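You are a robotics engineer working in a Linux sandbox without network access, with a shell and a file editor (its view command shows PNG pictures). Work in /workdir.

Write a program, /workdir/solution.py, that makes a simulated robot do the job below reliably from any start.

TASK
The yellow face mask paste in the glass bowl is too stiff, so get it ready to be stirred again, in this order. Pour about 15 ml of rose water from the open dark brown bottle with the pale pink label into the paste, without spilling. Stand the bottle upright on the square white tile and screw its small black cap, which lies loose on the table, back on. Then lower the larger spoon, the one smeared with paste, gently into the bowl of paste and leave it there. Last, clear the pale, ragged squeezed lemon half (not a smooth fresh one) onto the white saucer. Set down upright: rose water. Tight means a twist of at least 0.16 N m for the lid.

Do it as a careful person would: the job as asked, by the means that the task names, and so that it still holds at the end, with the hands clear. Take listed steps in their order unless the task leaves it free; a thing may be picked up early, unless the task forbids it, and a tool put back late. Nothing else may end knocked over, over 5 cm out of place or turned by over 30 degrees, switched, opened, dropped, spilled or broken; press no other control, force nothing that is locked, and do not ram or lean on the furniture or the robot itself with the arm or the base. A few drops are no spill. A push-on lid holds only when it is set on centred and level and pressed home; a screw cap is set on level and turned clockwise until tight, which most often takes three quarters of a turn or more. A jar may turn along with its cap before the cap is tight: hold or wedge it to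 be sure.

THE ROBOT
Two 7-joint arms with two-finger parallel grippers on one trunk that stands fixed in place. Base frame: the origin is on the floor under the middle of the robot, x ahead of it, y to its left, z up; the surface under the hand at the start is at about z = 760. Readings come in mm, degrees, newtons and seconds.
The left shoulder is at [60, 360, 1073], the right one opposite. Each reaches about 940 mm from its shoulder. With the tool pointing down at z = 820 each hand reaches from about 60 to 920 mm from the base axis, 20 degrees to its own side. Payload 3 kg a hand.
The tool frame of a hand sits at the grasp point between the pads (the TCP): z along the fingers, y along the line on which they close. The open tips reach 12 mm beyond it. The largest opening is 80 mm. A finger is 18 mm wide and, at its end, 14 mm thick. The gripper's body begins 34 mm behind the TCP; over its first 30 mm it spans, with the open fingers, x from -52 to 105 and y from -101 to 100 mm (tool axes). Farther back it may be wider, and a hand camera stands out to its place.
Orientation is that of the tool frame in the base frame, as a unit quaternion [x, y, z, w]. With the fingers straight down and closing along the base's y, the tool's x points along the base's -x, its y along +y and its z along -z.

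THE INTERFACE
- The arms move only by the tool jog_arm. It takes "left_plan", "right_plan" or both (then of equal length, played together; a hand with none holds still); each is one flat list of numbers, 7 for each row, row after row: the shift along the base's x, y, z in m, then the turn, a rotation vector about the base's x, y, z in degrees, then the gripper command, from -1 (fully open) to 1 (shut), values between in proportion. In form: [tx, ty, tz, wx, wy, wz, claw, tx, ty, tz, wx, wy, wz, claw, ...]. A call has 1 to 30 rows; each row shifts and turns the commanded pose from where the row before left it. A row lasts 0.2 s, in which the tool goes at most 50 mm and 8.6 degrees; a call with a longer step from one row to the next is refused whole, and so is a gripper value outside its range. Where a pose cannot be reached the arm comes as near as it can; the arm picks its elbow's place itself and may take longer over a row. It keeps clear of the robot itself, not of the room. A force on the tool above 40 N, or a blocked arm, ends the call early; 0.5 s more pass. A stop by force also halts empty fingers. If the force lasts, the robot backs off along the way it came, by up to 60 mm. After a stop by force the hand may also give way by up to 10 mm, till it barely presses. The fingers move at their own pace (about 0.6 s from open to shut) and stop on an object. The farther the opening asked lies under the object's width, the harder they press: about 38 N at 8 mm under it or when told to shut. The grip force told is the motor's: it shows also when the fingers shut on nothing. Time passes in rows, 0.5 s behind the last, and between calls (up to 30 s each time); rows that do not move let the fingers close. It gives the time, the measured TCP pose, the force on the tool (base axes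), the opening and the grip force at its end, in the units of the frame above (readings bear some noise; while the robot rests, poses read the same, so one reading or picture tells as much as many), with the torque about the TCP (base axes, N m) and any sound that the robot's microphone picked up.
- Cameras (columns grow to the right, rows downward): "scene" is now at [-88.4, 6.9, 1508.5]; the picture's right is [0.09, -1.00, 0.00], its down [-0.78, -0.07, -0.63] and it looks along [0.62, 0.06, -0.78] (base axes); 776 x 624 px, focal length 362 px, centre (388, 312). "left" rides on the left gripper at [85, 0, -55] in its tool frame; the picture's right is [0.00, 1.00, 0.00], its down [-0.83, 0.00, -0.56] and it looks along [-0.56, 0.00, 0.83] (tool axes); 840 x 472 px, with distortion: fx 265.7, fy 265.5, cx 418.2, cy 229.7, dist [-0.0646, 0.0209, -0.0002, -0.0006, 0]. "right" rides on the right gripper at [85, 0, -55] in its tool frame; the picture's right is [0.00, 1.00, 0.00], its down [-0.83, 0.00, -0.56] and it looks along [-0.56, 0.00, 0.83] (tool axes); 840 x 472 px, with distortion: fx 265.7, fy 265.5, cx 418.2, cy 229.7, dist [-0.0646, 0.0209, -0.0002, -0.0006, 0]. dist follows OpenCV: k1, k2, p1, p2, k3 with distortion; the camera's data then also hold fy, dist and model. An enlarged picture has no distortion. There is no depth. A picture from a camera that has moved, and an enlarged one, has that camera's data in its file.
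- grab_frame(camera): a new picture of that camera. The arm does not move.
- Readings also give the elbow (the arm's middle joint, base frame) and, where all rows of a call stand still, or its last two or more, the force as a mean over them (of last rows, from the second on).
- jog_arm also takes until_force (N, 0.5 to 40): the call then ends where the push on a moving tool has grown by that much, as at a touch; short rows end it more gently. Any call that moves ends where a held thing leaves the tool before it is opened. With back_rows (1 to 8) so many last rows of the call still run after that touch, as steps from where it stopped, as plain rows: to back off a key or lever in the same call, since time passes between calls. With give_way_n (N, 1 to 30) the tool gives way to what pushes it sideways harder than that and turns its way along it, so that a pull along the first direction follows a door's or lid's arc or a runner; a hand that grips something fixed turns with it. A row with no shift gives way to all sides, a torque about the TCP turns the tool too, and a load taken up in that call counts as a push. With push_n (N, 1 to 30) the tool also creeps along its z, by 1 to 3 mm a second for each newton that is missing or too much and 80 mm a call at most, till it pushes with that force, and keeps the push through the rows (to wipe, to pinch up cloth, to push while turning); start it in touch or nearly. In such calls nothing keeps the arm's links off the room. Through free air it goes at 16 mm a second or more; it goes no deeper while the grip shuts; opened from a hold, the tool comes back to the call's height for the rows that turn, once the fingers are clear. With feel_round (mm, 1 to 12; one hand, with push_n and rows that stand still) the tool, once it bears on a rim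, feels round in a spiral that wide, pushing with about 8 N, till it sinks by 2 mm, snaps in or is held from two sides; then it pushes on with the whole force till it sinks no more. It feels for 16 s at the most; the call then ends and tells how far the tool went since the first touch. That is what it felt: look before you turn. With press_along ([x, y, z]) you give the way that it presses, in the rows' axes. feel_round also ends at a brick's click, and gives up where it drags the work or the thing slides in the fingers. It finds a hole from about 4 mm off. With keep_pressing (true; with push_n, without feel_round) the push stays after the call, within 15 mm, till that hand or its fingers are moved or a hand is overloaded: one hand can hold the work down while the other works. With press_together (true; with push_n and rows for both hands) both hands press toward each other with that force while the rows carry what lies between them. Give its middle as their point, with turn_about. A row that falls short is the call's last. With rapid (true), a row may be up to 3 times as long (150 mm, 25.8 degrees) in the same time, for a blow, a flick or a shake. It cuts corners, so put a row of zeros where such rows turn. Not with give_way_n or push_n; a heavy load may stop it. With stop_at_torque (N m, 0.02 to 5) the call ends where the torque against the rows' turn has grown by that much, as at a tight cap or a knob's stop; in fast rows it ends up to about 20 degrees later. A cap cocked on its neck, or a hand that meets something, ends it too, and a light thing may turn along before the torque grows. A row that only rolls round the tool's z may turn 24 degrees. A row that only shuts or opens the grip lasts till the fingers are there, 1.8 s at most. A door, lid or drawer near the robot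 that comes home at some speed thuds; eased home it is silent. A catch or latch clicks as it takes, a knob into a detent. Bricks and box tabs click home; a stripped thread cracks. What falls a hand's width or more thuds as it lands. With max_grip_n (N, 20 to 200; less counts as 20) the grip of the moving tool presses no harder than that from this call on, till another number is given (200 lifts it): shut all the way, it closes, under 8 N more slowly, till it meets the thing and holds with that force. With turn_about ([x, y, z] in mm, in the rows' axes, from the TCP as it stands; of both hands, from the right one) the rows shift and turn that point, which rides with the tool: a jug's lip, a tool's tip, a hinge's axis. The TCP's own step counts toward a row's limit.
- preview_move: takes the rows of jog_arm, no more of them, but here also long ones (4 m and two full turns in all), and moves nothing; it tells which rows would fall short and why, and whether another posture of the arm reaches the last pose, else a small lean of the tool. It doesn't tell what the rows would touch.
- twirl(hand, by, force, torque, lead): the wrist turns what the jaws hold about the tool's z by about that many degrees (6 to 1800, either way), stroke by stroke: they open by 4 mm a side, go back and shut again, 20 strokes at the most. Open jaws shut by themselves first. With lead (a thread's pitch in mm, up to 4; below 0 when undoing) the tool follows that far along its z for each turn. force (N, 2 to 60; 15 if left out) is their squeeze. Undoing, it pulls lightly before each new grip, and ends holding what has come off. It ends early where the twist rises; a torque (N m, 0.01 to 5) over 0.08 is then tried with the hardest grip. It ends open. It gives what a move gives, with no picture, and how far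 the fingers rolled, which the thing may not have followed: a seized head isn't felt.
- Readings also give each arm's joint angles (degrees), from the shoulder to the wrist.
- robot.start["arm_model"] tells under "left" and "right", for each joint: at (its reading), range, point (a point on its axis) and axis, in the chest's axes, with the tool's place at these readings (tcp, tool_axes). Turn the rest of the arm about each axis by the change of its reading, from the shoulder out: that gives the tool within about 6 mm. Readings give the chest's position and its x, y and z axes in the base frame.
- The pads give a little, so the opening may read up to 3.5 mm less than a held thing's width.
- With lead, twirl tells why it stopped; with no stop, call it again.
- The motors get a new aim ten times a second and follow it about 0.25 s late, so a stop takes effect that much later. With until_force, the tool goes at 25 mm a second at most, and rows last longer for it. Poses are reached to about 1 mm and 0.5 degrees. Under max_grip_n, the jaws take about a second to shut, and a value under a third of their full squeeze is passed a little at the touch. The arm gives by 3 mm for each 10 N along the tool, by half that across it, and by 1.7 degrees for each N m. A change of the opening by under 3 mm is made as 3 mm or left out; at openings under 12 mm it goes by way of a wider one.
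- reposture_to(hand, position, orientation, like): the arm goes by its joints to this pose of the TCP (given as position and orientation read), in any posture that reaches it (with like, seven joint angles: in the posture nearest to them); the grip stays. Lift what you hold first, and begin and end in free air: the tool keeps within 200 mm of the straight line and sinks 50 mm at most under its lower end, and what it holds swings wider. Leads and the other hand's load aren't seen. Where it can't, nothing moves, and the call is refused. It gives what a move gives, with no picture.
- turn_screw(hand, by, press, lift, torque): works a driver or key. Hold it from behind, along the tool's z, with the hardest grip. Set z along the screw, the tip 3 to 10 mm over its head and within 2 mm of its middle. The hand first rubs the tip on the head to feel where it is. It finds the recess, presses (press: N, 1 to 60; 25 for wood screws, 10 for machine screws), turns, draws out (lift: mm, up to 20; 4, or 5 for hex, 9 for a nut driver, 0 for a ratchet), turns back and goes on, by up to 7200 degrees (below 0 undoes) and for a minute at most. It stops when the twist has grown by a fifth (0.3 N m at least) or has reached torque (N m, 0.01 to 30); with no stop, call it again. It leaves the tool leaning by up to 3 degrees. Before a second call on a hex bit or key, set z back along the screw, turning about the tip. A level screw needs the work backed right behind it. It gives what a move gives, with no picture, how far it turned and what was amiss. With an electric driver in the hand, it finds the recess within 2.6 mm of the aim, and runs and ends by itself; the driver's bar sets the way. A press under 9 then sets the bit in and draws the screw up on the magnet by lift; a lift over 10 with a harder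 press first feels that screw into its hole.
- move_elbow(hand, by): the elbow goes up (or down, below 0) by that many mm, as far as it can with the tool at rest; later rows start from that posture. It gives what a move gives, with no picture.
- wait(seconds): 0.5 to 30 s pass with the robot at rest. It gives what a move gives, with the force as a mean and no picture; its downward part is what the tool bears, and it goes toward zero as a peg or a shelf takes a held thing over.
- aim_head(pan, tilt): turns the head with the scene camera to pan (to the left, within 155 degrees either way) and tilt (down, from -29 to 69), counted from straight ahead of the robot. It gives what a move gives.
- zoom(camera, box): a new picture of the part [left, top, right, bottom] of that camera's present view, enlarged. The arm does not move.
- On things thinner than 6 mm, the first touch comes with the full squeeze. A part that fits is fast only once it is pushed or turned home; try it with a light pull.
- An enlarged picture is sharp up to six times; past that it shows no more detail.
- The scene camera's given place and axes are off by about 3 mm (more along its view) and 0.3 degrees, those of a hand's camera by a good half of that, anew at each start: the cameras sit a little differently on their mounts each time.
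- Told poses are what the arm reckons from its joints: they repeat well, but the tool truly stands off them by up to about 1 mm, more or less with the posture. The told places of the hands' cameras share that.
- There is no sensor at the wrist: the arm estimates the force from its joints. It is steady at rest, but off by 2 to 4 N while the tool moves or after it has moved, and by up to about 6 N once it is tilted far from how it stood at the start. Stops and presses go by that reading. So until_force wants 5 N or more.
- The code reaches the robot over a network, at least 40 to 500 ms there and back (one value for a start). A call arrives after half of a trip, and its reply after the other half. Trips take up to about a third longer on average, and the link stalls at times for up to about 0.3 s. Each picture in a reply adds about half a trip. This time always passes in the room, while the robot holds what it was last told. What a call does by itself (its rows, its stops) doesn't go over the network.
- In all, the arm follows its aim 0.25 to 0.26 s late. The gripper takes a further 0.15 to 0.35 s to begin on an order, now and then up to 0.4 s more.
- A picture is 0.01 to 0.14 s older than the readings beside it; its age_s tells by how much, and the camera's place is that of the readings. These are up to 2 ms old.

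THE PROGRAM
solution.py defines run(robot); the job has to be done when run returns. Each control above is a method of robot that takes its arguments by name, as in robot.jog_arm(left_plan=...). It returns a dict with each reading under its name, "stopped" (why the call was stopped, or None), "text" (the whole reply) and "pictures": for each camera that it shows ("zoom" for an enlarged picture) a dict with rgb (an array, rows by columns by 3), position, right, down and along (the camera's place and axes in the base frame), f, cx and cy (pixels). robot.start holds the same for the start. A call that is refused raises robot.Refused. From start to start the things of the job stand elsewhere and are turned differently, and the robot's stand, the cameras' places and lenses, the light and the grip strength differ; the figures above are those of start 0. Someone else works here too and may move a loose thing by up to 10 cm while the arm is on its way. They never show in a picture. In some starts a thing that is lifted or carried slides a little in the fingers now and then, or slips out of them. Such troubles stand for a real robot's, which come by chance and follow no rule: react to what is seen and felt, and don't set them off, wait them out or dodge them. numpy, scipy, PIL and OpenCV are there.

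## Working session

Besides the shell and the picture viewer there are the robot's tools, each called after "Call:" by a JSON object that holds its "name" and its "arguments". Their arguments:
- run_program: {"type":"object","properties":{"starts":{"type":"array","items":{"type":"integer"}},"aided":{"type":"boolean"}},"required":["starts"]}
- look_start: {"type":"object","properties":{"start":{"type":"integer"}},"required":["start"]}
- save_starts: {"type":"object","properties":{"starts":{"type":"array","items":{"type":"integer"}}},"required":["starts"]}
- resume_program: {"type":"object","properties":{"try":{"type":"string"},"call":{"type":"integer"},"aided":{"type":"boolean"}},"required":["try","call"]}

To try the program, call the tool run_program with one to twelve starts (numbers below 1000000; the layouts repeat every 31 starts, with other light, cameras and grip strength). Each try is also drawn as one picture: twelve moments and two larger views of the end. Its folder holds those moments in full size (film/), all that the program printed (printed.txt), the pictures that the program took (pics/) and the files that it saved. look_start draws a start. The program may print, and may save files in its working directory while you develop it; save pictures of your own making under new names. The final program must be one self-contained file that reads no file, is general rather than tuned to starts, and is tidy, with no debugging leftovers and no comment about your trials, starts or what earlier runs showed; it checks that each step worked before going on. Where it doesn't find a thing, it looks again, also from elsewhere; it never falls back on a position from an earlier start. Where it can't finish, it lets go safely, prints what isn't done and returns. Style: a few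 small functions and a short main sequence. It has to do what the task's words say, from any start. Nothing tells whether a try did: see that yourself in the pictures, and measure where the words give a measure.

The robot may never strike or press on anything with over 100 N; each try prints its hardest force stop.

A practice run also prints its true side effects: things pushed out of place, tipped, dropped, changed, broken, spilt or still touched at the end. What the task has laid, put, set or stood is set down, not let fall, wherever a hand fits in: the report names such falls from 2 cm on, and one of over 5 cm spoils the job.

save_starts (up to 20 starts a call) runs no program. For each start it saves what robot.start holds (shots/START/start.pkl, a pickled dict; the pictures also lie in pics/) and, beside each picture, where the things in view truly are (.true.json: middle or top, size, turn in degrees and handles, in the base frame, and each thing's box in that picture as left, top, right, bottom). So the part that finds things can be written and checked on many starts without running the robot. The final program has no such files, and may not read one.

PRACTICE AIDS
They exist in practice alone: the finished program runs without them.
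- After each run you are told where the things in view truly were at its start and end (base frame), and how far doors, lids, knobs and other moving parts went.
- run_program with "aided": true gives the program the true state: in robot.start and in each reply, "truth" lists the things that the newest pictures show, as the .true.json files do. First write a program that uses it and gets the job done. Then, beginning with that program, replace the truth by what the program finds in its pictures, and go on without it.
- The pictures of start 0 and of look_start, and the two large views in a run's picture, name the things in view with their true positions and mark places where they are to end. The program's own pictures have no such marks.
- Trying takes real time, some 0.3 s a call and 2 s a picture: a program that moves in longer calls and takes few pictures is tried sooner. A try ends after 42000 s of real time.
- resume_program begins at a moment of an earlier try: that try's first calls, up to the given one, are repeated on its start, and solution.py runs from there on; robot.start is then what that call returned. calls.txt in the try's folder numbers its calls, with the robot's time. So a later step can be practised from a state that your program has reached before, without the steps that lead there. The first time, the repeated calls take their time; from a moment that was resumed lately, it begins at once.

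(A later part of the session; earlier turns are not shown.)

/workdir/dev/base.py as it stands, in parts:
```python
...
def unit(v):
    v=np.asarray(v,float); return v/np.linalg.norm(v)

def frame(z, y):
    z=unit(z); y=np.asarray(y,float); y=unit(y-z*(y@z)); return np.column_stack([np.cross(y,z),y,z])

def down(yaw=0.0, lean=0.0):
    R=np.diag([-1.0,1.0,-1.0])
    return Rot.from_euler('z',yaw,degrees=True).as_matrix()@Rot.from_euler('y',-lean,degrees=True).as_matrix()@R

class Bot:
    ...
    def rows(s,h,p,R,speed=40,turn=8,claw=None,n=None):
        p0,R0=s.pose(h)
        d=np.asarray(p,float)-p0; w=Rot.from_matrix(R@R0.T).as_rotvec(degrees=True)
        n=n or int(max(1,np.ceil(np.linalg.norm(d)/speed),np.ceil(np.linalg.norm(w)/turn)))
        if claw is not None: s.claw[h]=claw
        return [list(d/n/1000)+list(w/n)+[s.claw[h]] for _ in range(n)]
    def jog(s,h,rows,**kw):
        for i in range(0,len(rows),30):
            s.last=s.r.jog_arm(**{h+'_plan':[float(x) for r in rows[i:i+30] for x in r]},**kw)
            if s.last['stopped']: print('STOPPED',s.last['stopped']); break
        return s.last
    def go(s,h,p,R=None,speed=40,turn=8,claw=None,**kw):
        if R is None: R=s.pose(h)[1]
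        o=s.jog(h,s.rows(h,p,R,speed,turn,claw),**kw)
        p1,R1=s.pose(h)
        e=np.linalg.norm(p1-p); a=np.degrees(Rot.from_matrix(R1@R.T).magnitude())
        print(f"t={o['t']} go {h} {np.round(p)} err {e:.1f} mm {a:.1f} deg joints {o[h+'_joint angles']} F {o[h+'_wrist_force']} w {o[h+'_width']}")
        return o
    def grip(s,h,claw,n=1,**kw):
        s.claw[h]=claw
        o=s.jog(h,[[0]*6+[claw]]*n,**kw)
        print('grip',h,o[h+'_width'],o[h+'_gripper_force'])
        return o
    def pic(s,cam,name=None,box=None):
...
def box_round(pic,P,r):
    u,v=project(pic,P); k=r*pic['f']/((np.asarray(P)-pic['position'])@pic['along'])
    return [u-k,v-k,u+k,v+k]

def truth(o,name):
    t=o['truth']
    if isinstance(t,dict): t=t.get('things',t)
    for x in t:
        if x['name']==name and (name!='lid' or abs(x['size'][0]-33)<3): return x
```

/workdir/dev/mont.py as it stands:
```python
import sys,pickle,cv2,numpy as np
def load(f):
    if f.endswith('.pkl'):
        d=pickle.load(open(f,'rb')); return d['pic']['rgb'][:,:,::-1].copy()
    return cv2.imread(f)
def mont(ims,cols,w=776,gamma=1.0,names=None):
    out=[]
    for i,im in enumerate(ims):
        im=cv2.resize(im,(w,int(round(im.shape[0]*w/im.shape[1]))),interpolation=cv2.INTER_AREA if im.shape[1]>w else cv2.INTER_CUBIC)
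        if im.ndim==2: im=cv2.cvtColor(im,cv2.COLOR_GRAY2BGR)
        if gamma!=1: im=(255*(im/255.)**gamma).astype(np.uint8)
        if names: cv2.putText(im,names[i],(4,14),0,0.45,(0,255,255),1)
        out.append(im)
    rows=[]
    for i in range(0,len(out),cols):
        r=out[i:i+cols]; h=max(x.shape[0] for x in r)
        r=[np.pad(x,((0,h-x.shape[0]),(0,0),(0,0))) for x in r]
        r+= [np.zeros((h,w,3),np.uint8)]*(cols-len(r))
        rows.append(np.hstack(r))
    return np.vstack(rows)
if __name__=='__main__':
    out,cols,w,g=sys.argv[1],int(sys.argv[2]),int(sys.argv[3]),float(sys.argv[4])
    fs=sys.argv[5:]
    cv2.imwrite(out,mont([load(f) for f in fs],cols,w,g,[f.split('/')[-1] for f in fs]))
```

View /workdir/m1.png

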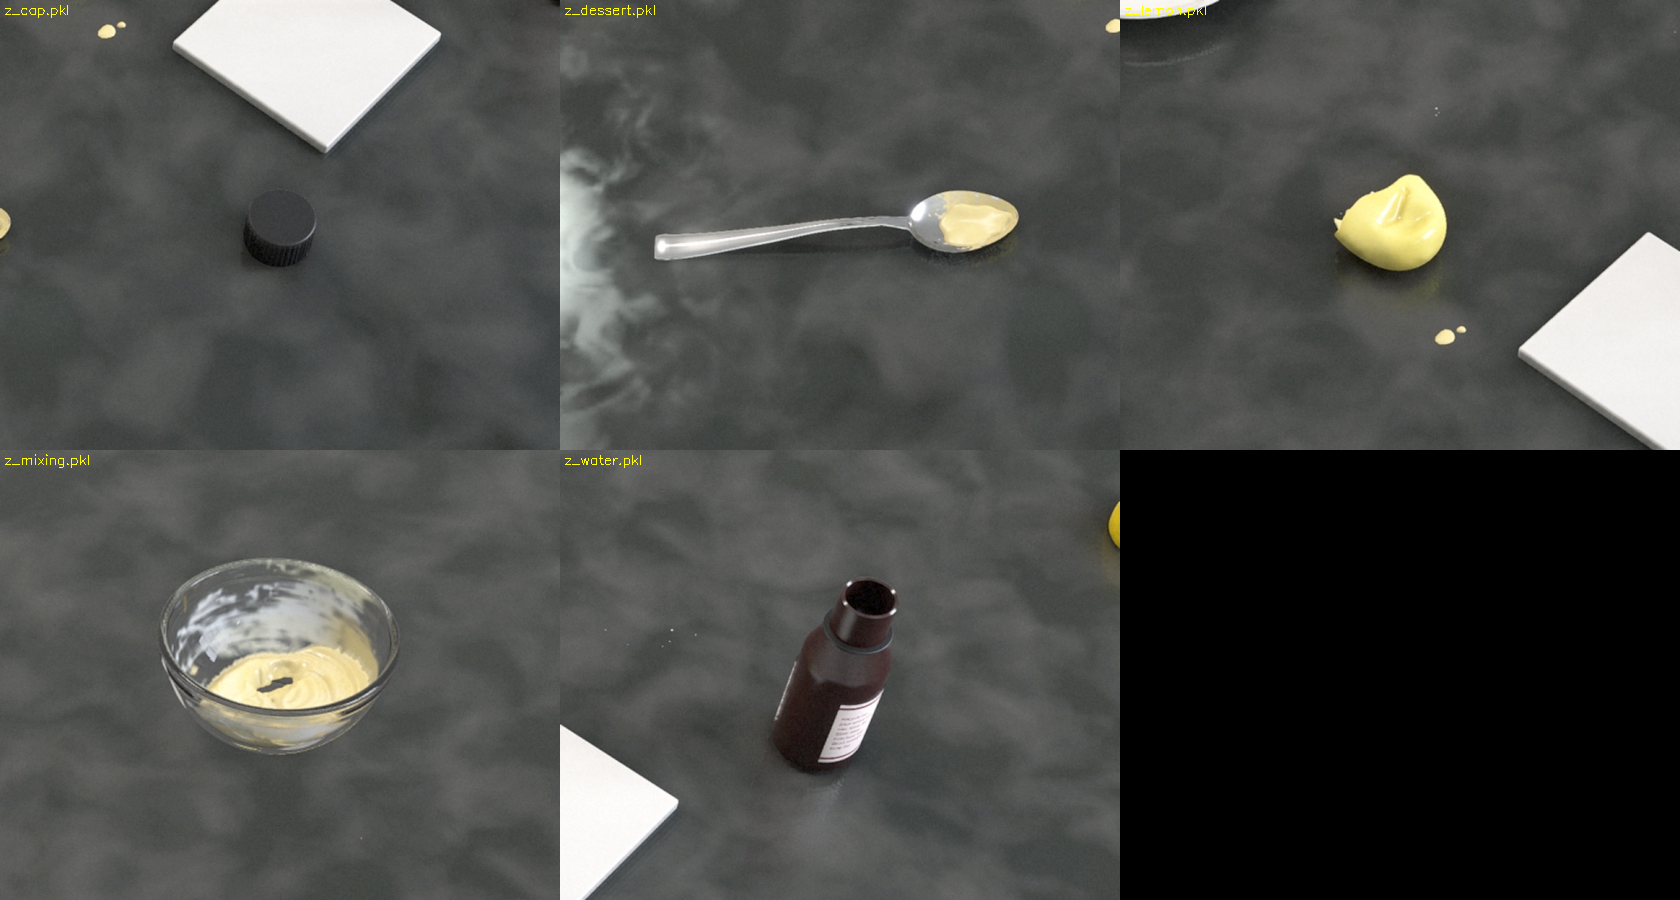

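View /workdir/m2.png

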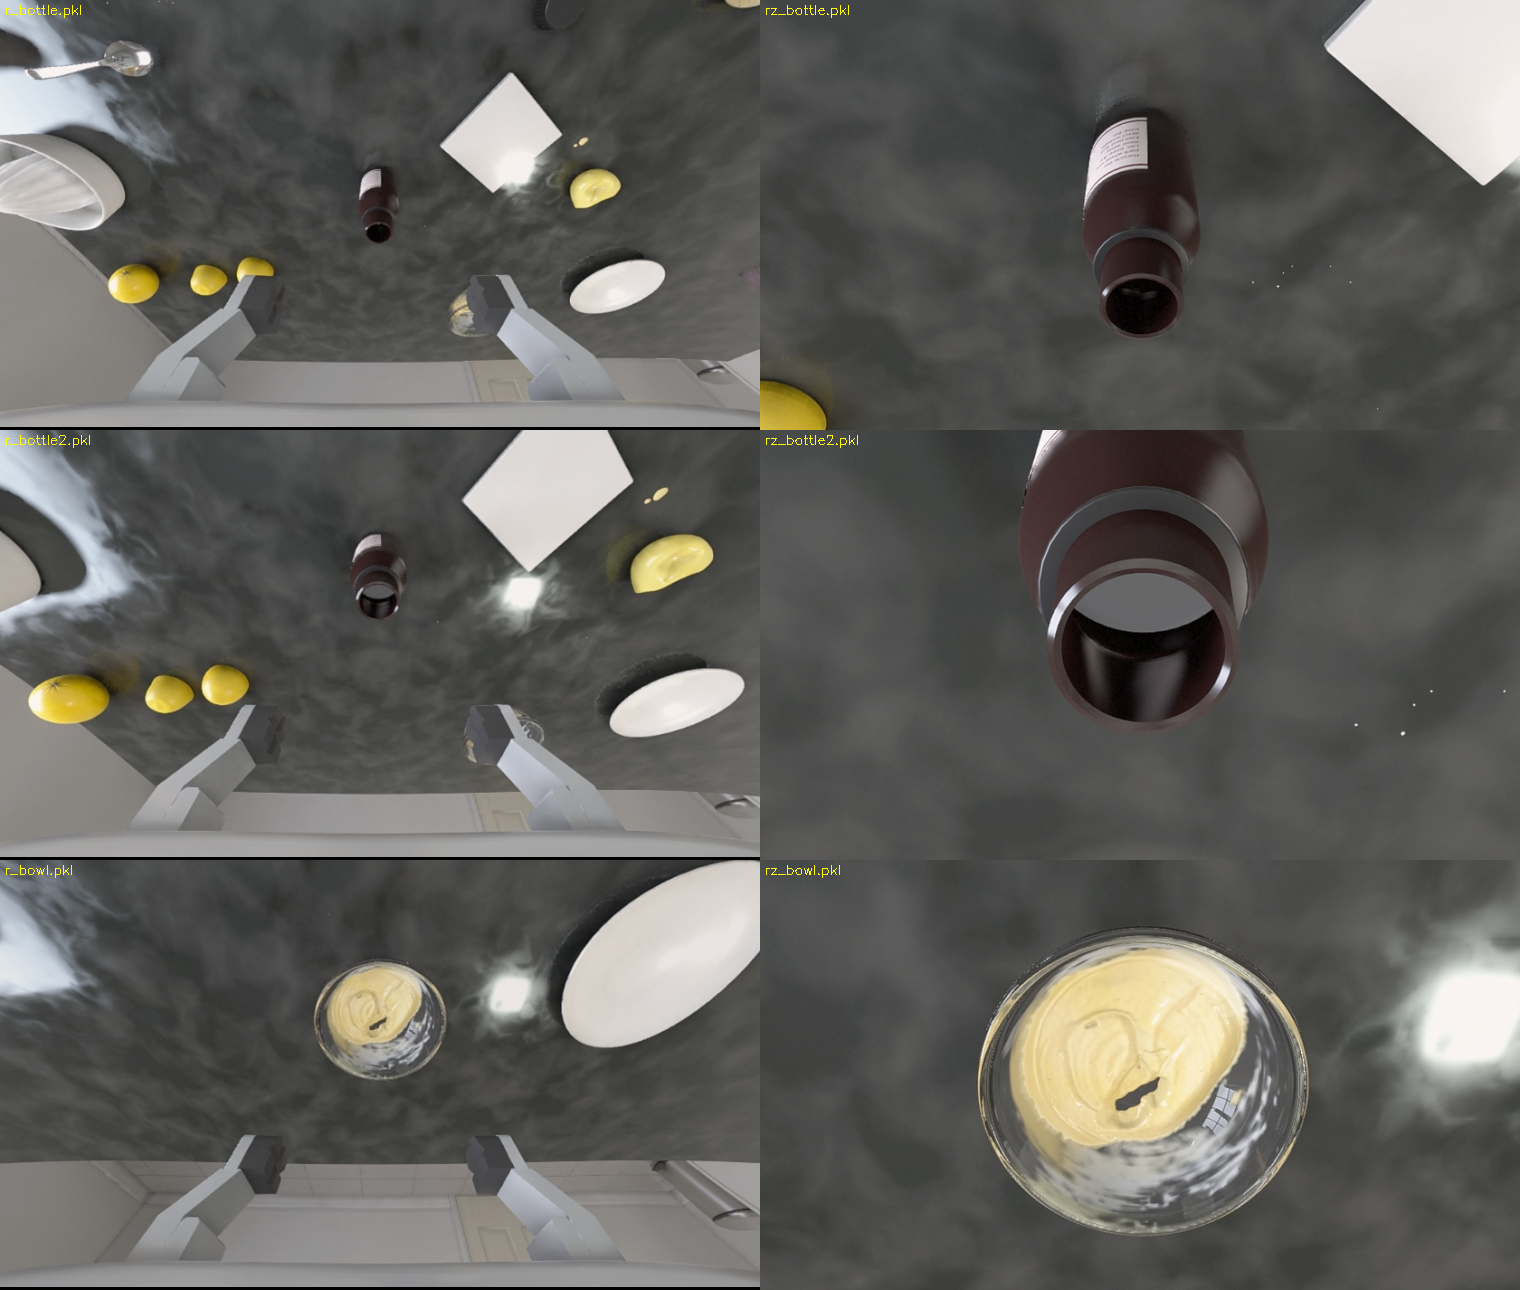

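View /workdir/m3.png

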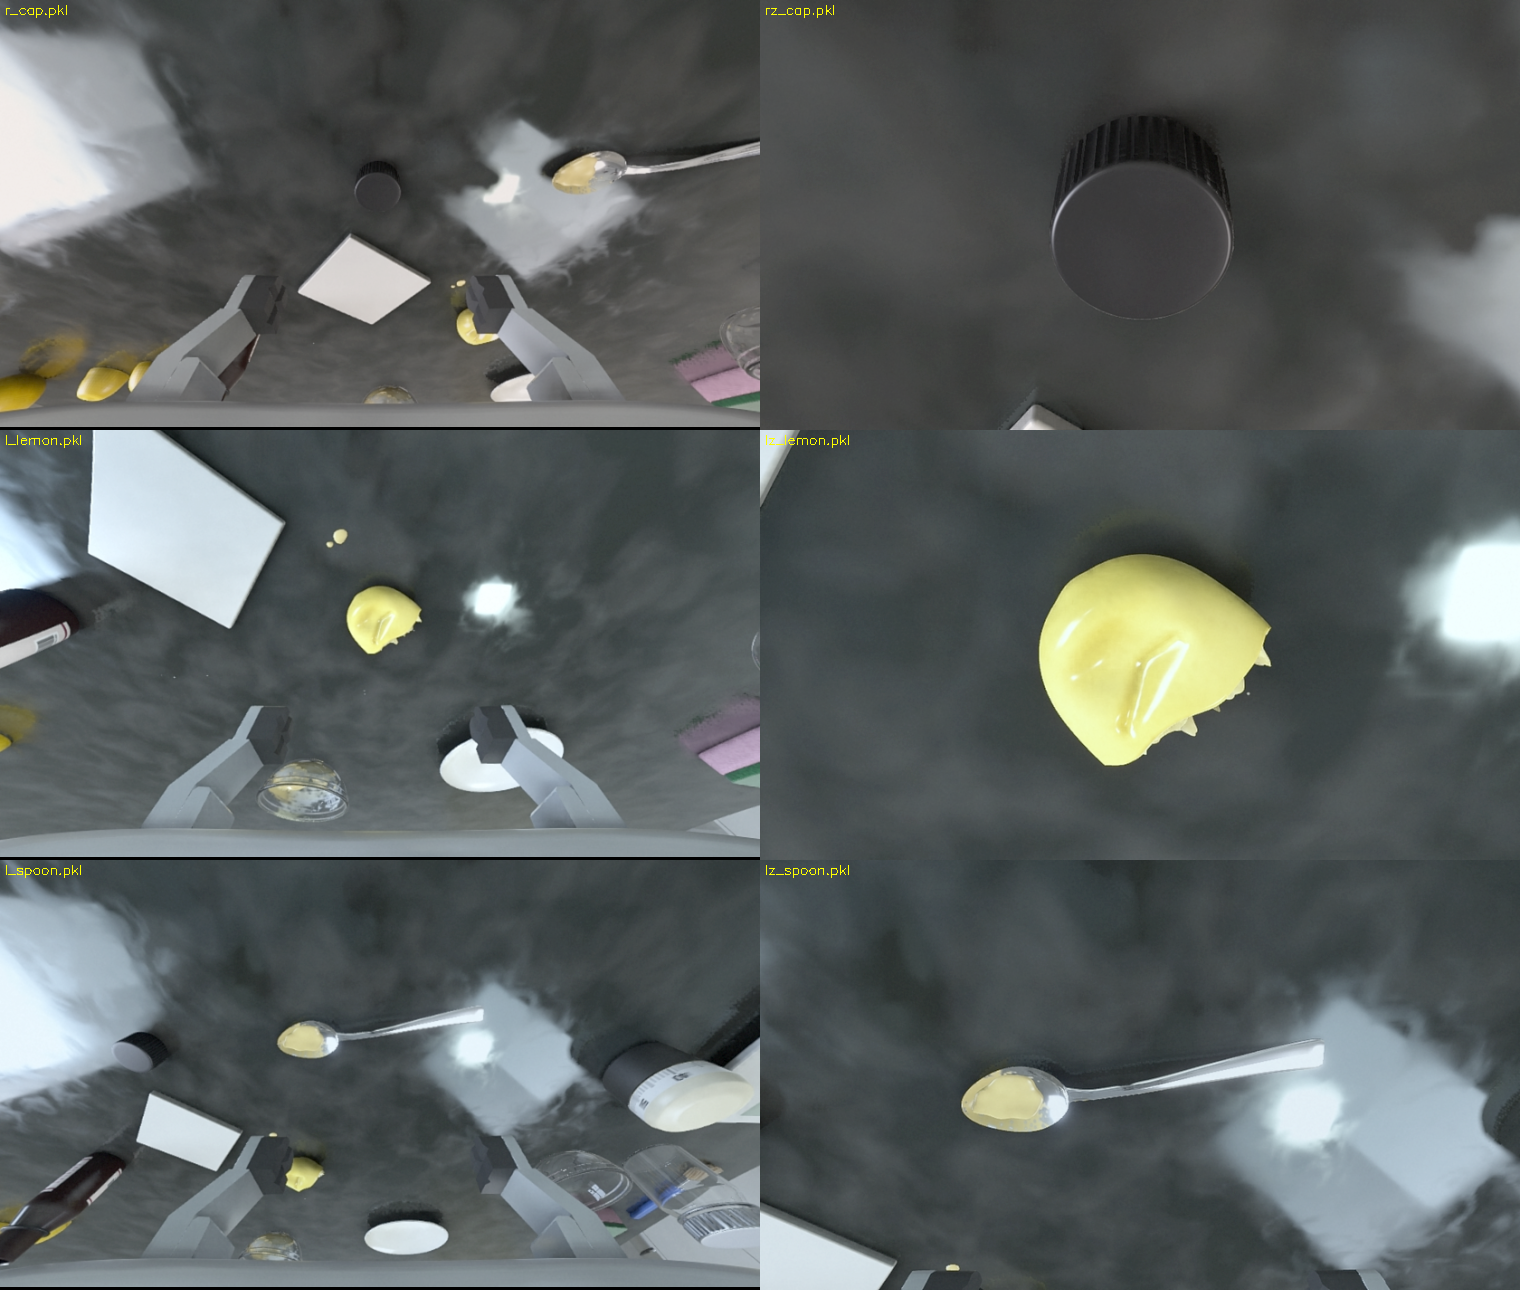

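```bash
cd /workdir; cat >> dev/base.py <<'E'

class Kin:
    def __init__(s,start,h):
        m=start['arm_model'][h]; c=np.array(start['chest position']); A=np.array(start['chest axes']).T
        s.at=np.radians(m['at']); s.lim=np.radians(m['range'])
        s.pt=np.array(m['point'])@A.T+c; s.ax=np.array([unit(a) for a in m['axis']])@A.T
        s.tcp=A@np.array(m['tcp'])+c; s.R=A@np.array(m['tool_axes']).T
    def fk(s,q):
        R=np.eye(3); t=np.zeros(3); P=[];W=[]
        Rs=Rot.from_rotvec(s.ax*(q-s.at)[:,None]).as_matrix()
        for i in range(7):
            P.append(R@s.pt[i]+t); W.append(R@s.ax[i])
            t=t+R@(s.pt[i]-Rs[i]@s.pt[i]); R=R@Rs[i]
        return R@s.tcp+t,R@s.R,np.array(P),np.array(W)
    def ik(s,p,R,q,iters=60):
        q=q.copy()
        for _ in range(iters):
            p0,R0,P,W=s.fk(q)
            e=np.r_[(p-p0)/300,Rot.from_matrix(R@R0.T).as_rotvec()]
            if np.abs(e).max()<1e-3: return q,True
            J=np.vstack([np.cross(W,p0-P).T/300,W.T])
            dq=J.T@np.linalg.solve(J@J.T+1e-3*np.eye(6),e)
            q=np.clip(q+dq*min(1,0.3/np.abs(dq).max()),s.lim[:,0],s.lim[:,1])
        return q,False
    def follow(s,q,p,R,step=40,turn=8):
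        p0,R0,_,_=s.fk(q); w=Rot.from_matrix(R@R0.T).as_rotvec()
        n=int(max(1,np.linalg.norm(p-p0)/step+1,np.degrees(np.linalg.norm(w))/turn+1))
        for k in range(1,n+1):
            q,ok=s.ik(p0+(p-p0)*k/n,Rot.from_rotvec(w*k/n).as_matrix()@R0,q)
        return q,ok

def side(yaw,phi):
    a,f=np.radians([yaw,phi])
    z=np.array([np.cos(a)*np.cos(f),np.sin(a)*np.cos(f),-np.sin(f)])
    return frame(z,[np.sin(a),-np.cos(a),0])
E
cat > dev/k1.py <<'E'
exec(open('dev/base.py').read())
S=pickle.load(open('shots/2/start.pkl','rb'))
K=Kin(S,'right'); q=np.radians(S['right_joint angles'])
np.set_printoptions(precision=1,suppress=True,linewidth=150)
print(K.fk(q)[0],S['right_position'])
for p,real in [([509,-248,981],[4.8, -7.2, 9.1, 141.5, 1.6, 45.8, 12.8]),([589,-248,941],[3.9, 9.1, 8.1, 127.7, -1.8, 43.5, 13.1]),([816,-71,944],[19.0, 69.2, 7.1, 26.9, -6.8, 83.7, 22.2]),([390,-90,930],[21.5, -7.2, 18.1, 150.5, 3.7, 36.3, 36.5]),([390,-90,870],[20.7, 2.2, 18.3, 151.6, -1.1, 26.5, 40.1]),([500,-300,1000],[6.7, -12.3, 1.1, 144.0, 0.7, 48.1, 7.2])]:
    q,ok=K.follow(q,np.array(p,float),down(0)); print(ok,np.degrees(q),real)
print(side(90,20))
for yaw in (0,45,60,90,120):
    q=np.radians(S['right_joint angles'])
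    q,ok=K.follow(q,np.array([569,-248,950.]),side(yaw,22))
    q,ok=K.follow(q,np.array([569,-248,812.]),side(yaw,22))
    print(yaw,ok,np.degrees(q),K.fk(q)[2][[3,4,6]].ravel())
E
python3 dev/k1.py
```

```text
[ 467.5 -297.6 1129.9] [467.6, -297.5, 1130.7]
True [  4.7  -7.4   9.2 141.5   1.6  45.8  12.8] [4.8, -7.2, 9.1, 141.5, 1.6, 45.8, 12.8]
True [  3.6   8.9   8.4 128.1  -1.9  43.1  13.3] [3.9, 9.1, 8.1, 127.7, -1.8, 43.5, 13.1]
False [20.3 64.5  1.7 35.3 -1.6 79.9 21.3] [19.0, 69.2, 7.1, 26.9, -6.8, 83.7, 22.2]
True [ 30.4  -7.1   9.1 150.5   1.9  36.5  37.9] [21.5, -7.2, 18.1, 150.5, 3.7, 36.3, 36.5]
True [ 29.9   2.3   9.2 151.6  -0.8  26.2  39.9] [20.7, 2.2, 18.3, 151.6, -1.1, 26.5, 40.1]
True [ 15.4 -12.4  -7.6 143.7  -2.2  48.6   9.4] [6.7, -12.3, 1.1, 144.0, 0.7, 48.1, 7.2]
[[ 0.   1.   0. ]
 [ 0.3 -0.   0.9]
 [ 0.9 -0.  -0.3]]
0 True [  -1.3   24.7   16.1  144.4 -162.5   58.5  -10.6] [ 264.8 -341.6 1326.6  409.5 -264.3  969.7  476.3 -248.   849.5]
45 True [  5.5  25.6  -3.6 140.6 132.   59.3  12.2] [ 270.4 -345.  1322.2  442.9 -347.8  969.3  503.4 -313.6  849.5]
60 True [  1.3  27.9  -3.3 135.9 111.5  62.5  16.9] [ 280.9 -359.6 1313.4  466.8 -374.2  967.7  522.6 -328.3  849.5]
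90 True [ -3.9  35.   -2.2 121.9  76.5  73.2  24. ] [ 308.  -380.  1284.5  533.2 -409.8  964.1  569.  -340.7  849.5]
120 True [ -4.3  44.5  -0.7 102.5  49.9  88.8  26.2] [ 339.7 -382.1 1240.2  616.5 -408.   962.8  615.4 -328.3  849.5]
```

```bash
cd /workdir; cat >> dev/base.py <<'E'

CAM=np.array([85,0,-55.])
def cam_at(R,c): return np.asarray(c,float)-R@CAM
E
cat > dev/e2.py <<'E'
def run(robot):
    b=Bot(robot)
    S=robot.start
    T={n:np.array(truth(S,n)['centre']) for n in ['rose water bottle','glass mixing bowl','dessert spoon','squeezed lemon half','saucer','white test tile']}
    B=T['rose water bottle']; M=np.r_[B[:2],863]
    o=robot.preview_move(right_plan=[0.1,0,-0.1,0,0,0,-1, 0.4,0,0,0,0,0,-1]); print(o)
    o=robot.preview_move(right_plan=[0.0,0.4,-0.06,0,0,0,-1]); print(o)
    o=robot.preview_move(right_plan=[0.0,0.0,-0.06,0,-60,0,-1,0,0,0,0,0,60,-1]); print(o)
    for a in (0,8,16,24):
        R=down(0); c=M+[-100*np.tan(np.radians(a)),0,100]
        b.go('right',cam_at(R,c),R)
        p=b.pic('right')
        b.pic('right',f'lev{a}',box_round(p,M,22))
    R=side(90,22); G=np.r_[B[:2],810]
    b.go('right',G-R[:,2]*70+[0,0,120],R)
    b.go('right',G-R[:,2]*70,R)
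    p=b.pic('right','pre'); b.pic('right','prez',box_round(p,B,70))
    b.go('right',G,R,speed=20)
    b.grip('right',1,max_grip_n=30)
    p=b.pic('right','held'); b.pic('right','heldz',box_round(p,M,30))
    p=b.pic('scene'); b.pic('scene','heldscene',box_round(p,G+[0,-80,50],170))
    R2=side(-20,35)
    b.go('left',[400,-100,1000],R2)
    b.go('left',[400,-170,900],R2)
    p=b.pic('left','fromleft');  b.pic('left','fromleftz',box_round(p,G+[0,-40,30],130)); b.pic('left','fromleftz2',box_round(p,B,65))
    print(b.last['text'])
E
cat dev/base.py dev/e2.py > solution.py
```

```text
(no output)
```

Call:
{"name": "run_program", "arguments": {"starts": [2], "aided": true}}

```text
start 2: the program ran to its end; ended at 32 s after 30 calls; force stops 0; side effects: rose water is still touched; picture: runs/005_start2/film.png
truly, at the start (base frame, mm): rose water bottle middle [569.0, -248.0, 811.0], turned 38.0 degrees; glass mixing bowl middle [816.0, -71.0, 784.0], turned 4.0 degrees; white test tile middle [512.0, -106.0, 763.0], turned 52.0 degrees; dessert spoon middle [371.0, 127.0, 767.0], turned -82.0 degrees; squeezed lemon half middle [568.0, 25.0, 775.0]; saucer middle [776.0, 176.0, 770.0], turned -129.0 degrees; empty glass bowl middle [575.0, 375.0, 784.0], turned 90.0 degrees; lid middle [390.0, -90.0, 770.0], turned 90.0 degrees; dial middle [415.0, 385.0, 808.0], turned to 0.0 degrees (shut 0.0, open 355.0); lid middle [305.0, -555.0, 841.0], turned 110.0 degrees; teaspoon middle [435.0, -535.0, 767.0], turned 98.0 degrees; kitchen timer middle [415.0, 385.0, 777.0], turned 70.0 degrees; lid middle [565.0, 500.0, 842.0], turned 90.0 degrees
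truly, at the end (base frame, mm): rose water bottle middle [569.0, -248.0, 812.0], turned 38.0 degrees; glass mixing bowl middle [816.0, -71.0, 784.0], turned 4.0 degrees; white test tile middle [512.0, -106.0, 763.0], turned 52.0 degrees; dessert spoon middle [371.0, 127.0, 767.0], turned -82.0 degrees; squeezed lemon half middle [568.0, 25.0, 775.0]; saucer middle [776.0, 176.0, 770.0], turned -129.0 degrees; lid middle [390.0, -90.0, 770.0], turned 90.0 degrees; fresh lemon half middle [735.0, -455.0, 774.0]; teaspoon middle [435.0, -535.0, 767.0], turned 98.0 degrees; lemon juicer middle [560.0, -650.0, 797.0], turned 120.0 degrees; lid middle [305.0, -555.0, 841.0], turned 110.0 degrees; cornflour tub middle [305.0, -555.0, 801.0], turned 110.0 degrees; lemon middle [750.0, -660.0, 788.0], turned 160.0 degrees
truly, parts that move: dial turns from 0 (shut) to 355 (open) degrees: 0 at the start, 0 to 0 on the way, 0 at the end
tilt': 0, 'foot_top_z': [836.0, 846.0]}, {'name': 'teaspoon', 'centre': [435.0, -535.0, 767.0], 'size': [140.0, 29.0, 14.0], 'yaw': 98.0, 'tilt': 0, 'foot_top_z': [760.0, 774.0], 'handles': [[438.0, -554.0, 767.0]]}, {'name': 'kitchen timer', 'centre': [415.0, 385.0, 777.0], 'size': [62.0, 62.0, 34.0], 'yaw': 70.0, 'tilt': 0, 'foot_top_z': [760.0, 794.0]}, {'name': 'lid', 'centre': [565.0, 500.0, 842.0], 'size': [61.0, 61.0, 15.0], 'yaw': 90.0, 'tilt': 0, 'foot_top_z': [834.0, 849.0]}], 'pictures': {}}
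t=3.4 go right [ 654. -248.  908.] err 0.9 mm 0.1 deg joints [4.6, 21.6, 6.2, 115.0, -3.3, 43.8, 12.8] F [-0.2, 0.1, 0.3] w 80.0
t=5.5 go right [ 640. -248.  908.] err 1.1 mm 0.0 deg joints [4.7, 19.7, 6.4, 118.1, -3.2, 42.3, 13.1] F [2.8, -1.4, 1.2] w 80.0
t=7.6 go right [ 625. -248.  908.] err 1.0 mm 0.1 deg joints [4.7, 17.5, 6.5, 121.5, -3.0, 41.1, 13.1] F [1.1, 1.3, 1.3] w 80.0
t=9.7 go right [ 609. -248.  908.] err 0.8 mm 0.2 deg joints [4.9, 15.3, 6.8, 124.8, -2.8, 39.9, 13.5] F [0.9, 0.3, 0.4] w 80.0
t=14.4 go right [ 569. -313.  956.] err 1.0 mm 0.3 deg joints [-18.6, 17.0, 4.1, 125.4, 64.5, 80.4, 37.4] F [3.1, 1.0, -0.6] w 80.0
t=15.8 go right [ 569. -313.  836.] err 0.6 mm 0.4 deg joints [-18.0, 32.9, 4.4, 121.0, 66.3, 74.7, 26.9] F [2.7, 0.8, -0.2] w 80.0
t=18.6 go right [ 569. -248.  810.] err 0.9 mm 0.6 deg joints [-13.7, 35.3, 8.2, 122.3, 72.6, 67.6, 25.0] F [1.2, 1.9, -0.5] w 80.0
grip right 42.1 28.8
t=28.5 go left [ 400 -100 1000] err 1.5 mm 0.2 deg joints [130.3, 43.4, -71.9, 114.6, 164.9, -13.7, 72.2] F [3.4, -1.4, 0.2] w 80.0
t=30.3 go left [ 400 -170  900] err 0.7 mm 0.2 deg joints [118.8, 59.2, -58.1, 100.1, 164.9, -13.9, 84.2] F [0.7, -1.0, -1.7] w 80.0
t: 30.3
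left_position: [399.9, -169.3, 900.2]
left_orientation: [0.873, -0.155, 0.455, 0.081]
left_wrist_force: [0.7, -1.0, -1.7]
left_torque: [0.01, 0.05, 0.5]
left_width: 80.0
left_gripper_force: 0.0
left_joint angles: [118.8, 59.2, -58.1, 100.1, 164.9, -13.9, 84.2]
left_elbow: [-19.9, 68.8, 1197.1]
right_position: [568.9, -248.2, 809.3]
right_orientation: [0.59, 0.587, 0.393, -0.391]
right_wrist_force: [2.0, -0.1, 0.7]
right_torque: [-0.24, -0.18, 0.1]
right_width: 42.1
right_gripper_force: 28.9
right_joint angles: [-13.7, 35.3, 8.2, 122.3, 72.6, 67.6, 25.1]
right_elbow: [305.0, -407.8, 1284.1]
left joints allow a turn about the tool's z of: [360.0, -30.0]
chest position: [-0.0, 0.0, 1072.8]
chest axes: [[1.0, 0.0, 0.0], [0.0, 1.0, 0.0], [0.0, 0.0, 1.0]]
head pan, tilt: [4.6, 56.2]
```

```bash
cd /workdir/runs/005_start2; head -3 printed.txt | sed "s/'truth'.*//" | cut -c1-900; python3 ../../dev/mont.py /workdir/m1.png 2 760 0.6 lev0.pkl lev8.pkl lev16.pkl lev24.pkl pre.pkl prez.pkl;  python3 ../../dev/mont.py /workdir/m2.png 2 760 0.7 held.pkl heldz.pkl fromleft.pkl fromleftz.pkl fromleftz2.pkl heldscene.pkl
```

```text
{'stopped': None, 'text': 'right hand would fall short: row 2 (row 2: the arm is stretched; short by 122.0 mm and 0.0 degrees; no clear posture reaches the last pose from here)', 'right hand would fall short': 'row 2 (row 2: the arm is stretched; short by 122.0 mm and 0.0 degrees; no clear posture reaches the last pose from here)', 
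{'stopped': None, 'text': 'right hand would fall short: row 1 (row 1: the arm would meet the other arm; short by 126.0 mm and 0.0 degrees; no clear posture reaches the last pose from here)', 'right hand would fall short': 'row 1 (row 1: the arm would meet the other arm; short by 126.0 mm and 0.0 degrees; no clear posture reaches the last pose from here)', 
{'stopped': None, 'text': 'every row is in reach', 'every row is in reach': '', 
```

View /workdir/m1.png

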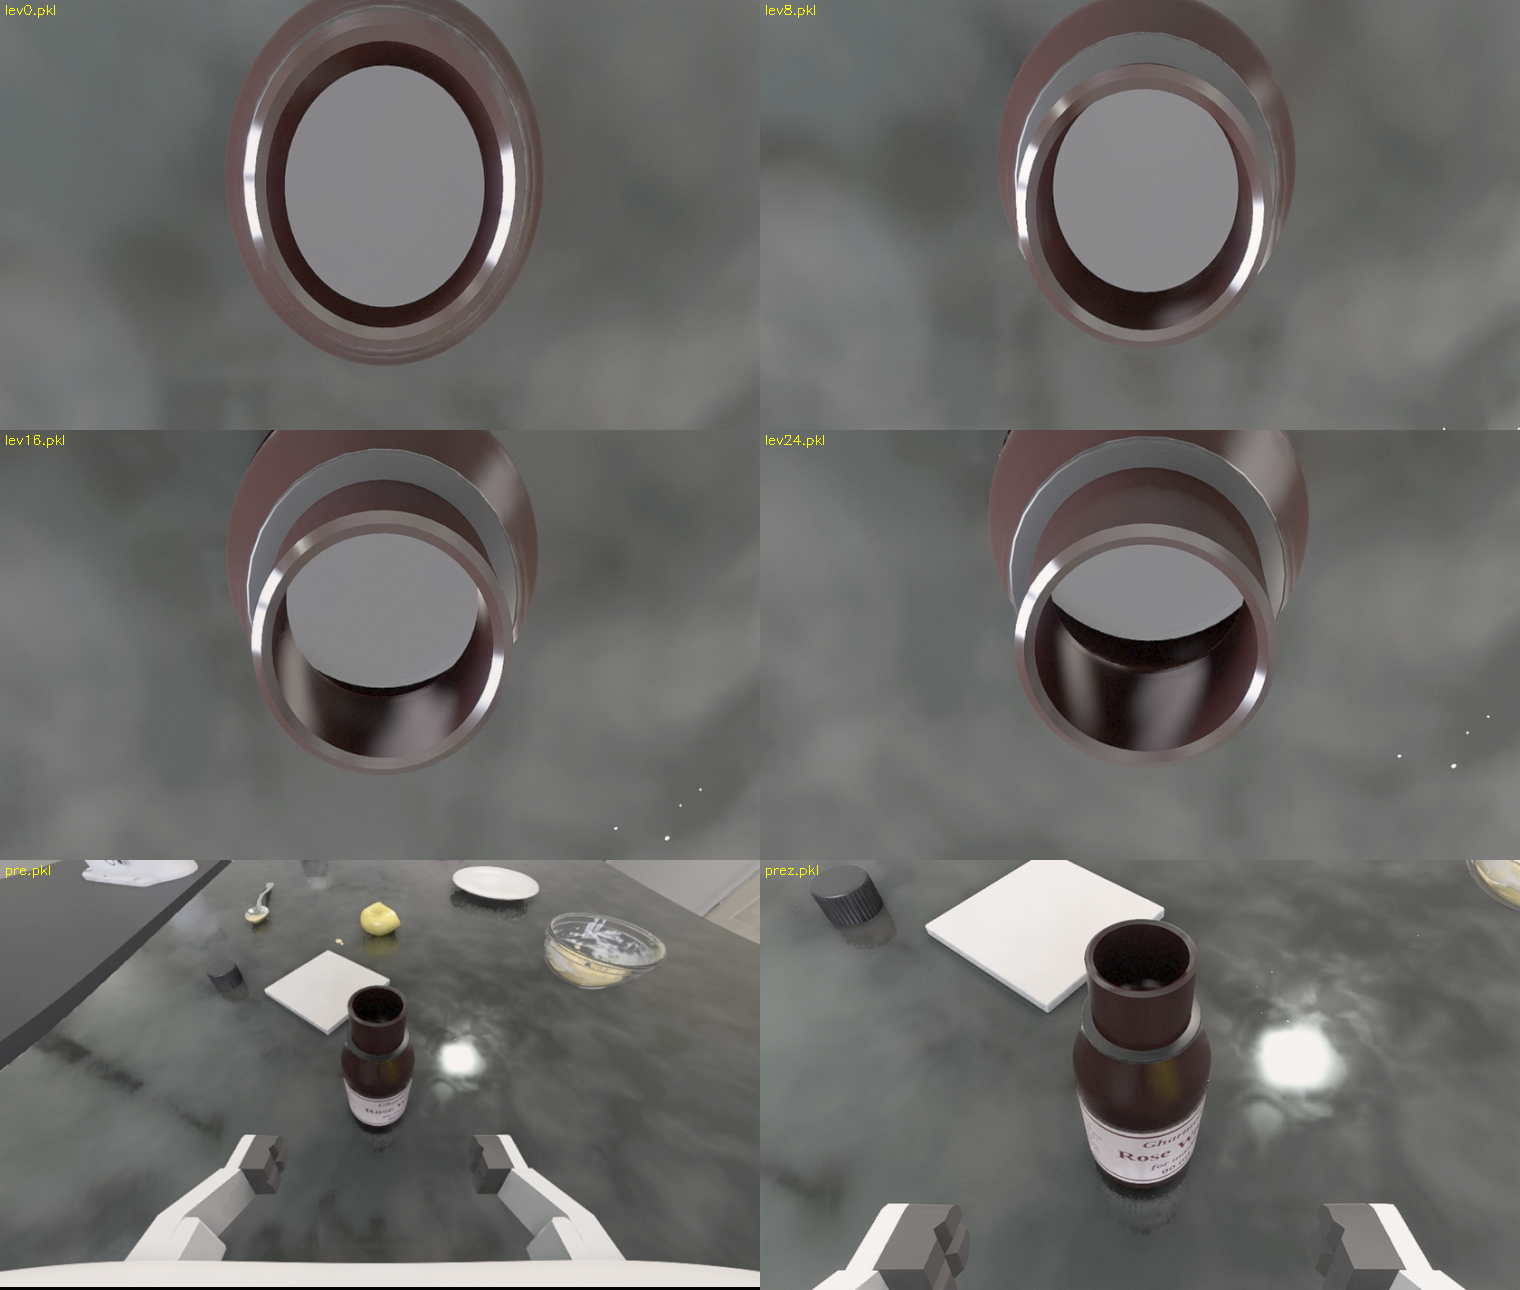

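View /workdir/m2.png

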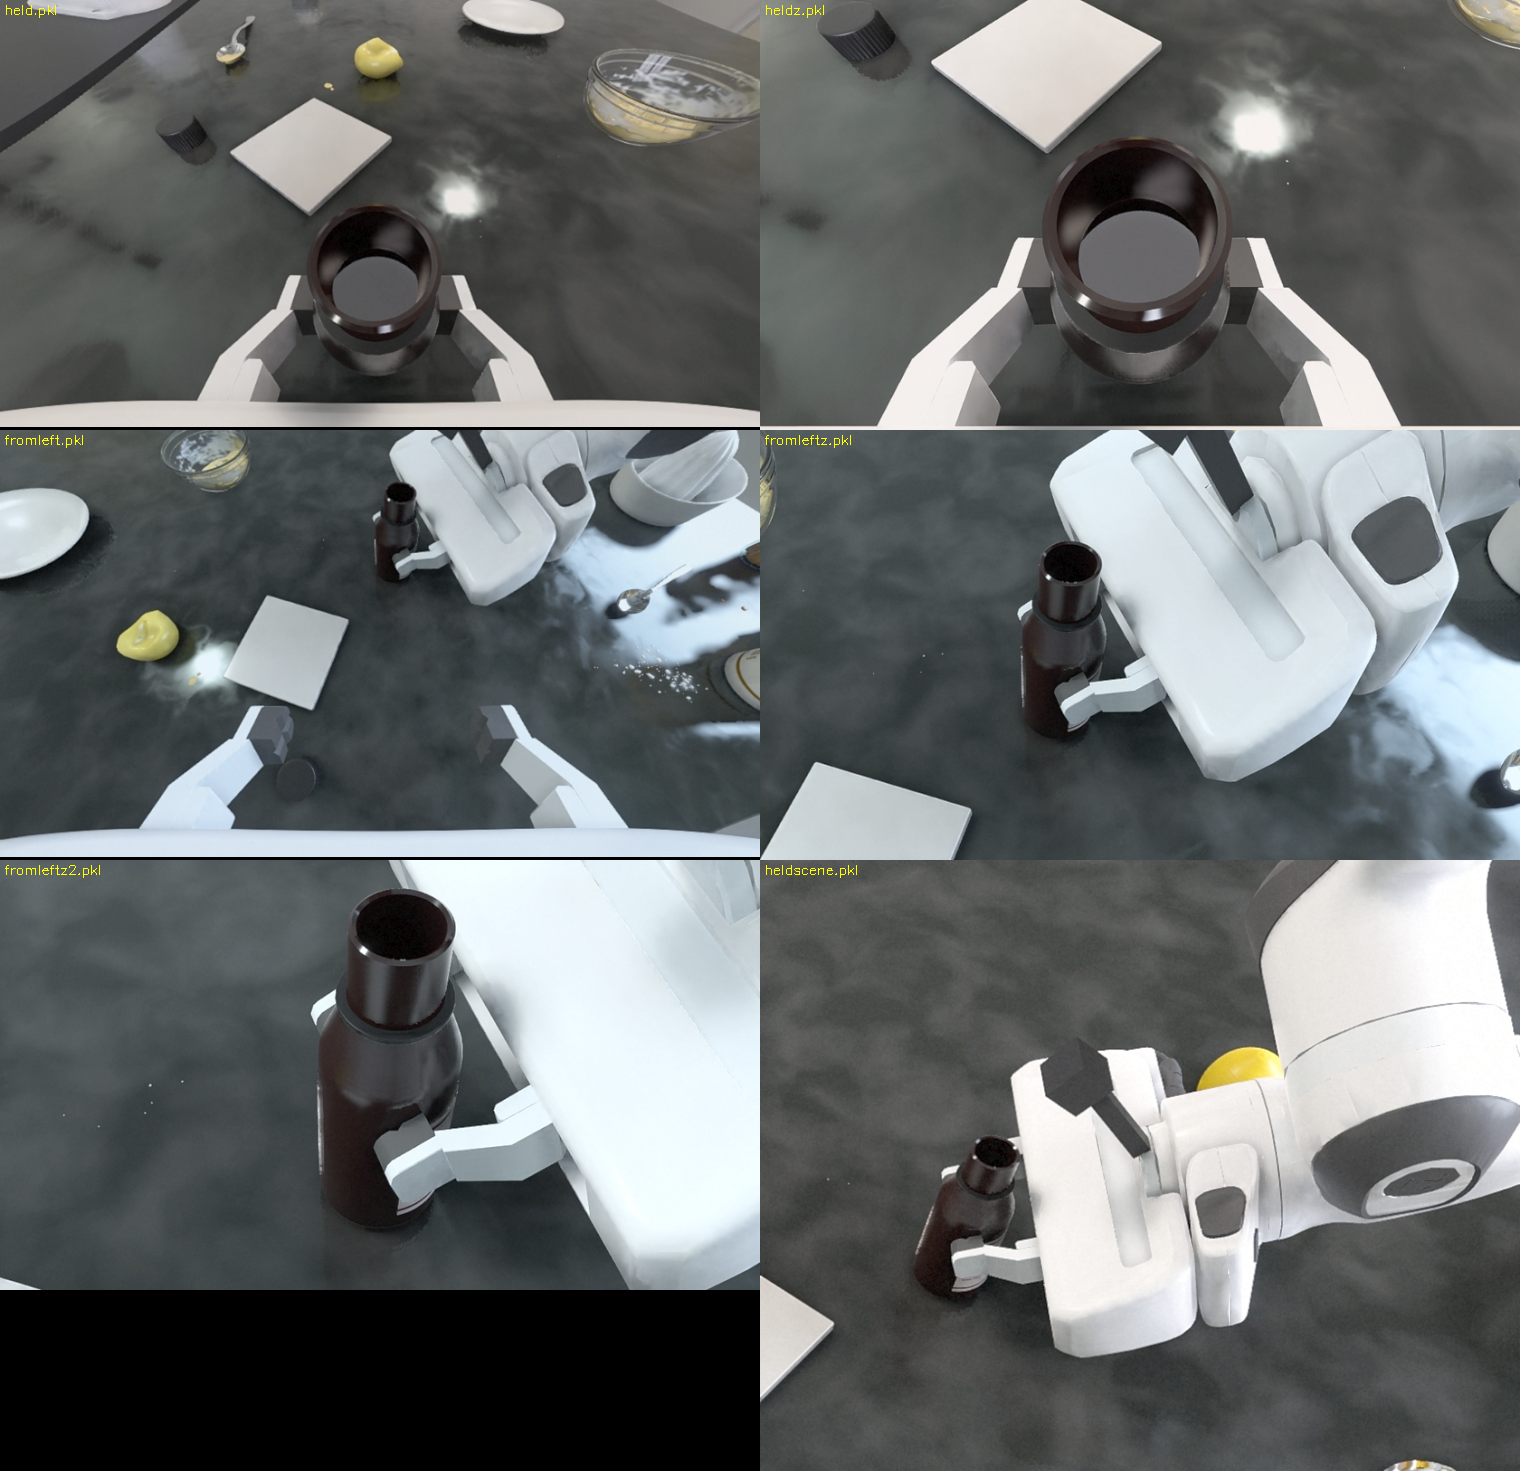

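```bash
cd /workdir; cat runs/005_start2/calls.txt | tr '\n' ';'; cat >> dev/base.py <<'E'

def path_rows(b,h,poses):
    p0,R0=b.pose(h); rows=[]
    for p,R in poses:
        rows.append(list((p-p0)/1000)+list(Rot.from_matrix(R@R0.T).as_rotvec(degrees=True))+[b.claw[h]]); p0,R0=p,R
    return rows
E
cat > dev/e3.py <<'E'
def run(robot):
    b=Bot(robot); b.claw['right']=1
    h='right'; Bw=np.array([816,-71,808.])
    p,R=b.pose(h); M=R.T@(np.array([569,-248,863.])-p); ax=R.T@np.array([0,0,1.]); fw=R.T@np.array([0,1.,0])
    lip=M+12*fw
    yaw=60; d=np.array([np.cos(np.radians(yaw)),np.sin(np.radians(yaw)),0])
    def pose(th):
        R=side(yaw,22+th); L=Bw-15*d+[0,0,np.interp(th,[0,50,70,90],[125,65,40,25])]
        return L-R@lip,R
    def shot(name):
        p,R=b.pose(h); pic=b.pic(h,name+'_full'); b.pic(h,name,box_round(pic,p+R@M,19))
    shot('l0')
    b.go(h,p+[0,0,80],speed=20)
    b.go(h,*pose(0),speed=25,turn=5)
    shot('l1')
    b.jog(h,path_rows(b,h,[pose(t) for t in range(5,51,5)]))
    shot('t50')
    for th in (60,65,70,74,78,82):
        o=b.jog(h,path_rows(b,h,[pose(t) for t in (th-3,th-1,th)]))
        print(th,o['t'],o['right_joint angles'],o['right_wrist_force'],[l for l in o['text'].split('\n') if not l.startswith(('left','right','chest','head','t:'))])
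        b.pic(h,f't{th}_a')
        o=robot.wait(seconds=3); print('   ',o['right_wrist_force'],o['right_torque'],[l for l in o['text'].split('\n') if not l.startswith(('left','right','chest','head','t:'))])
        b.pic(h,f't{th}_b')
    b.jog(h,path_rows(b,h,[pose(t) for t in np.linspace(75,0,16)]))
    shot('l2')
    p=b.pic('scene'); b.pic('scene','bowl',box_round(p,Bw,100))
E
cat dev/base.py dev/e3.py > solution.py
```

```text
1 0.2 s preview_move;2 0.6 s preview_move;3 0.9 s preview_move;4 3.4 s jog_arm;5 3.7 s grab_frame;6 4.3 s zoom;7 5.5 s jog_arm;8 5.9 s grab_frame;9 6.4 s zoom;10 7.6 s jog_arm;11 7.9 s grab_frame;12 8.5 s zoom;13 9.7 s jog_arm;14 10.1 s grab_frame;15 10.6 s zoom;16 14.4 s jog_arm;17 15.8 s jog_arm;18 16.2 s grab_frame;19 16.8 s zoom;20 18.6 s jog_arm;21 20.4 s jog_arm;22 20.8 s grab_frame;23 21.3 s zoom;24 21.8 s grab_frame;25 22.4 s zoom;26 28.5 s jog_arm;27 30.3 s jog_arm;28 30.7 s grab_frame;29 31.2 s zoom;30 31.7 s zoom;
```

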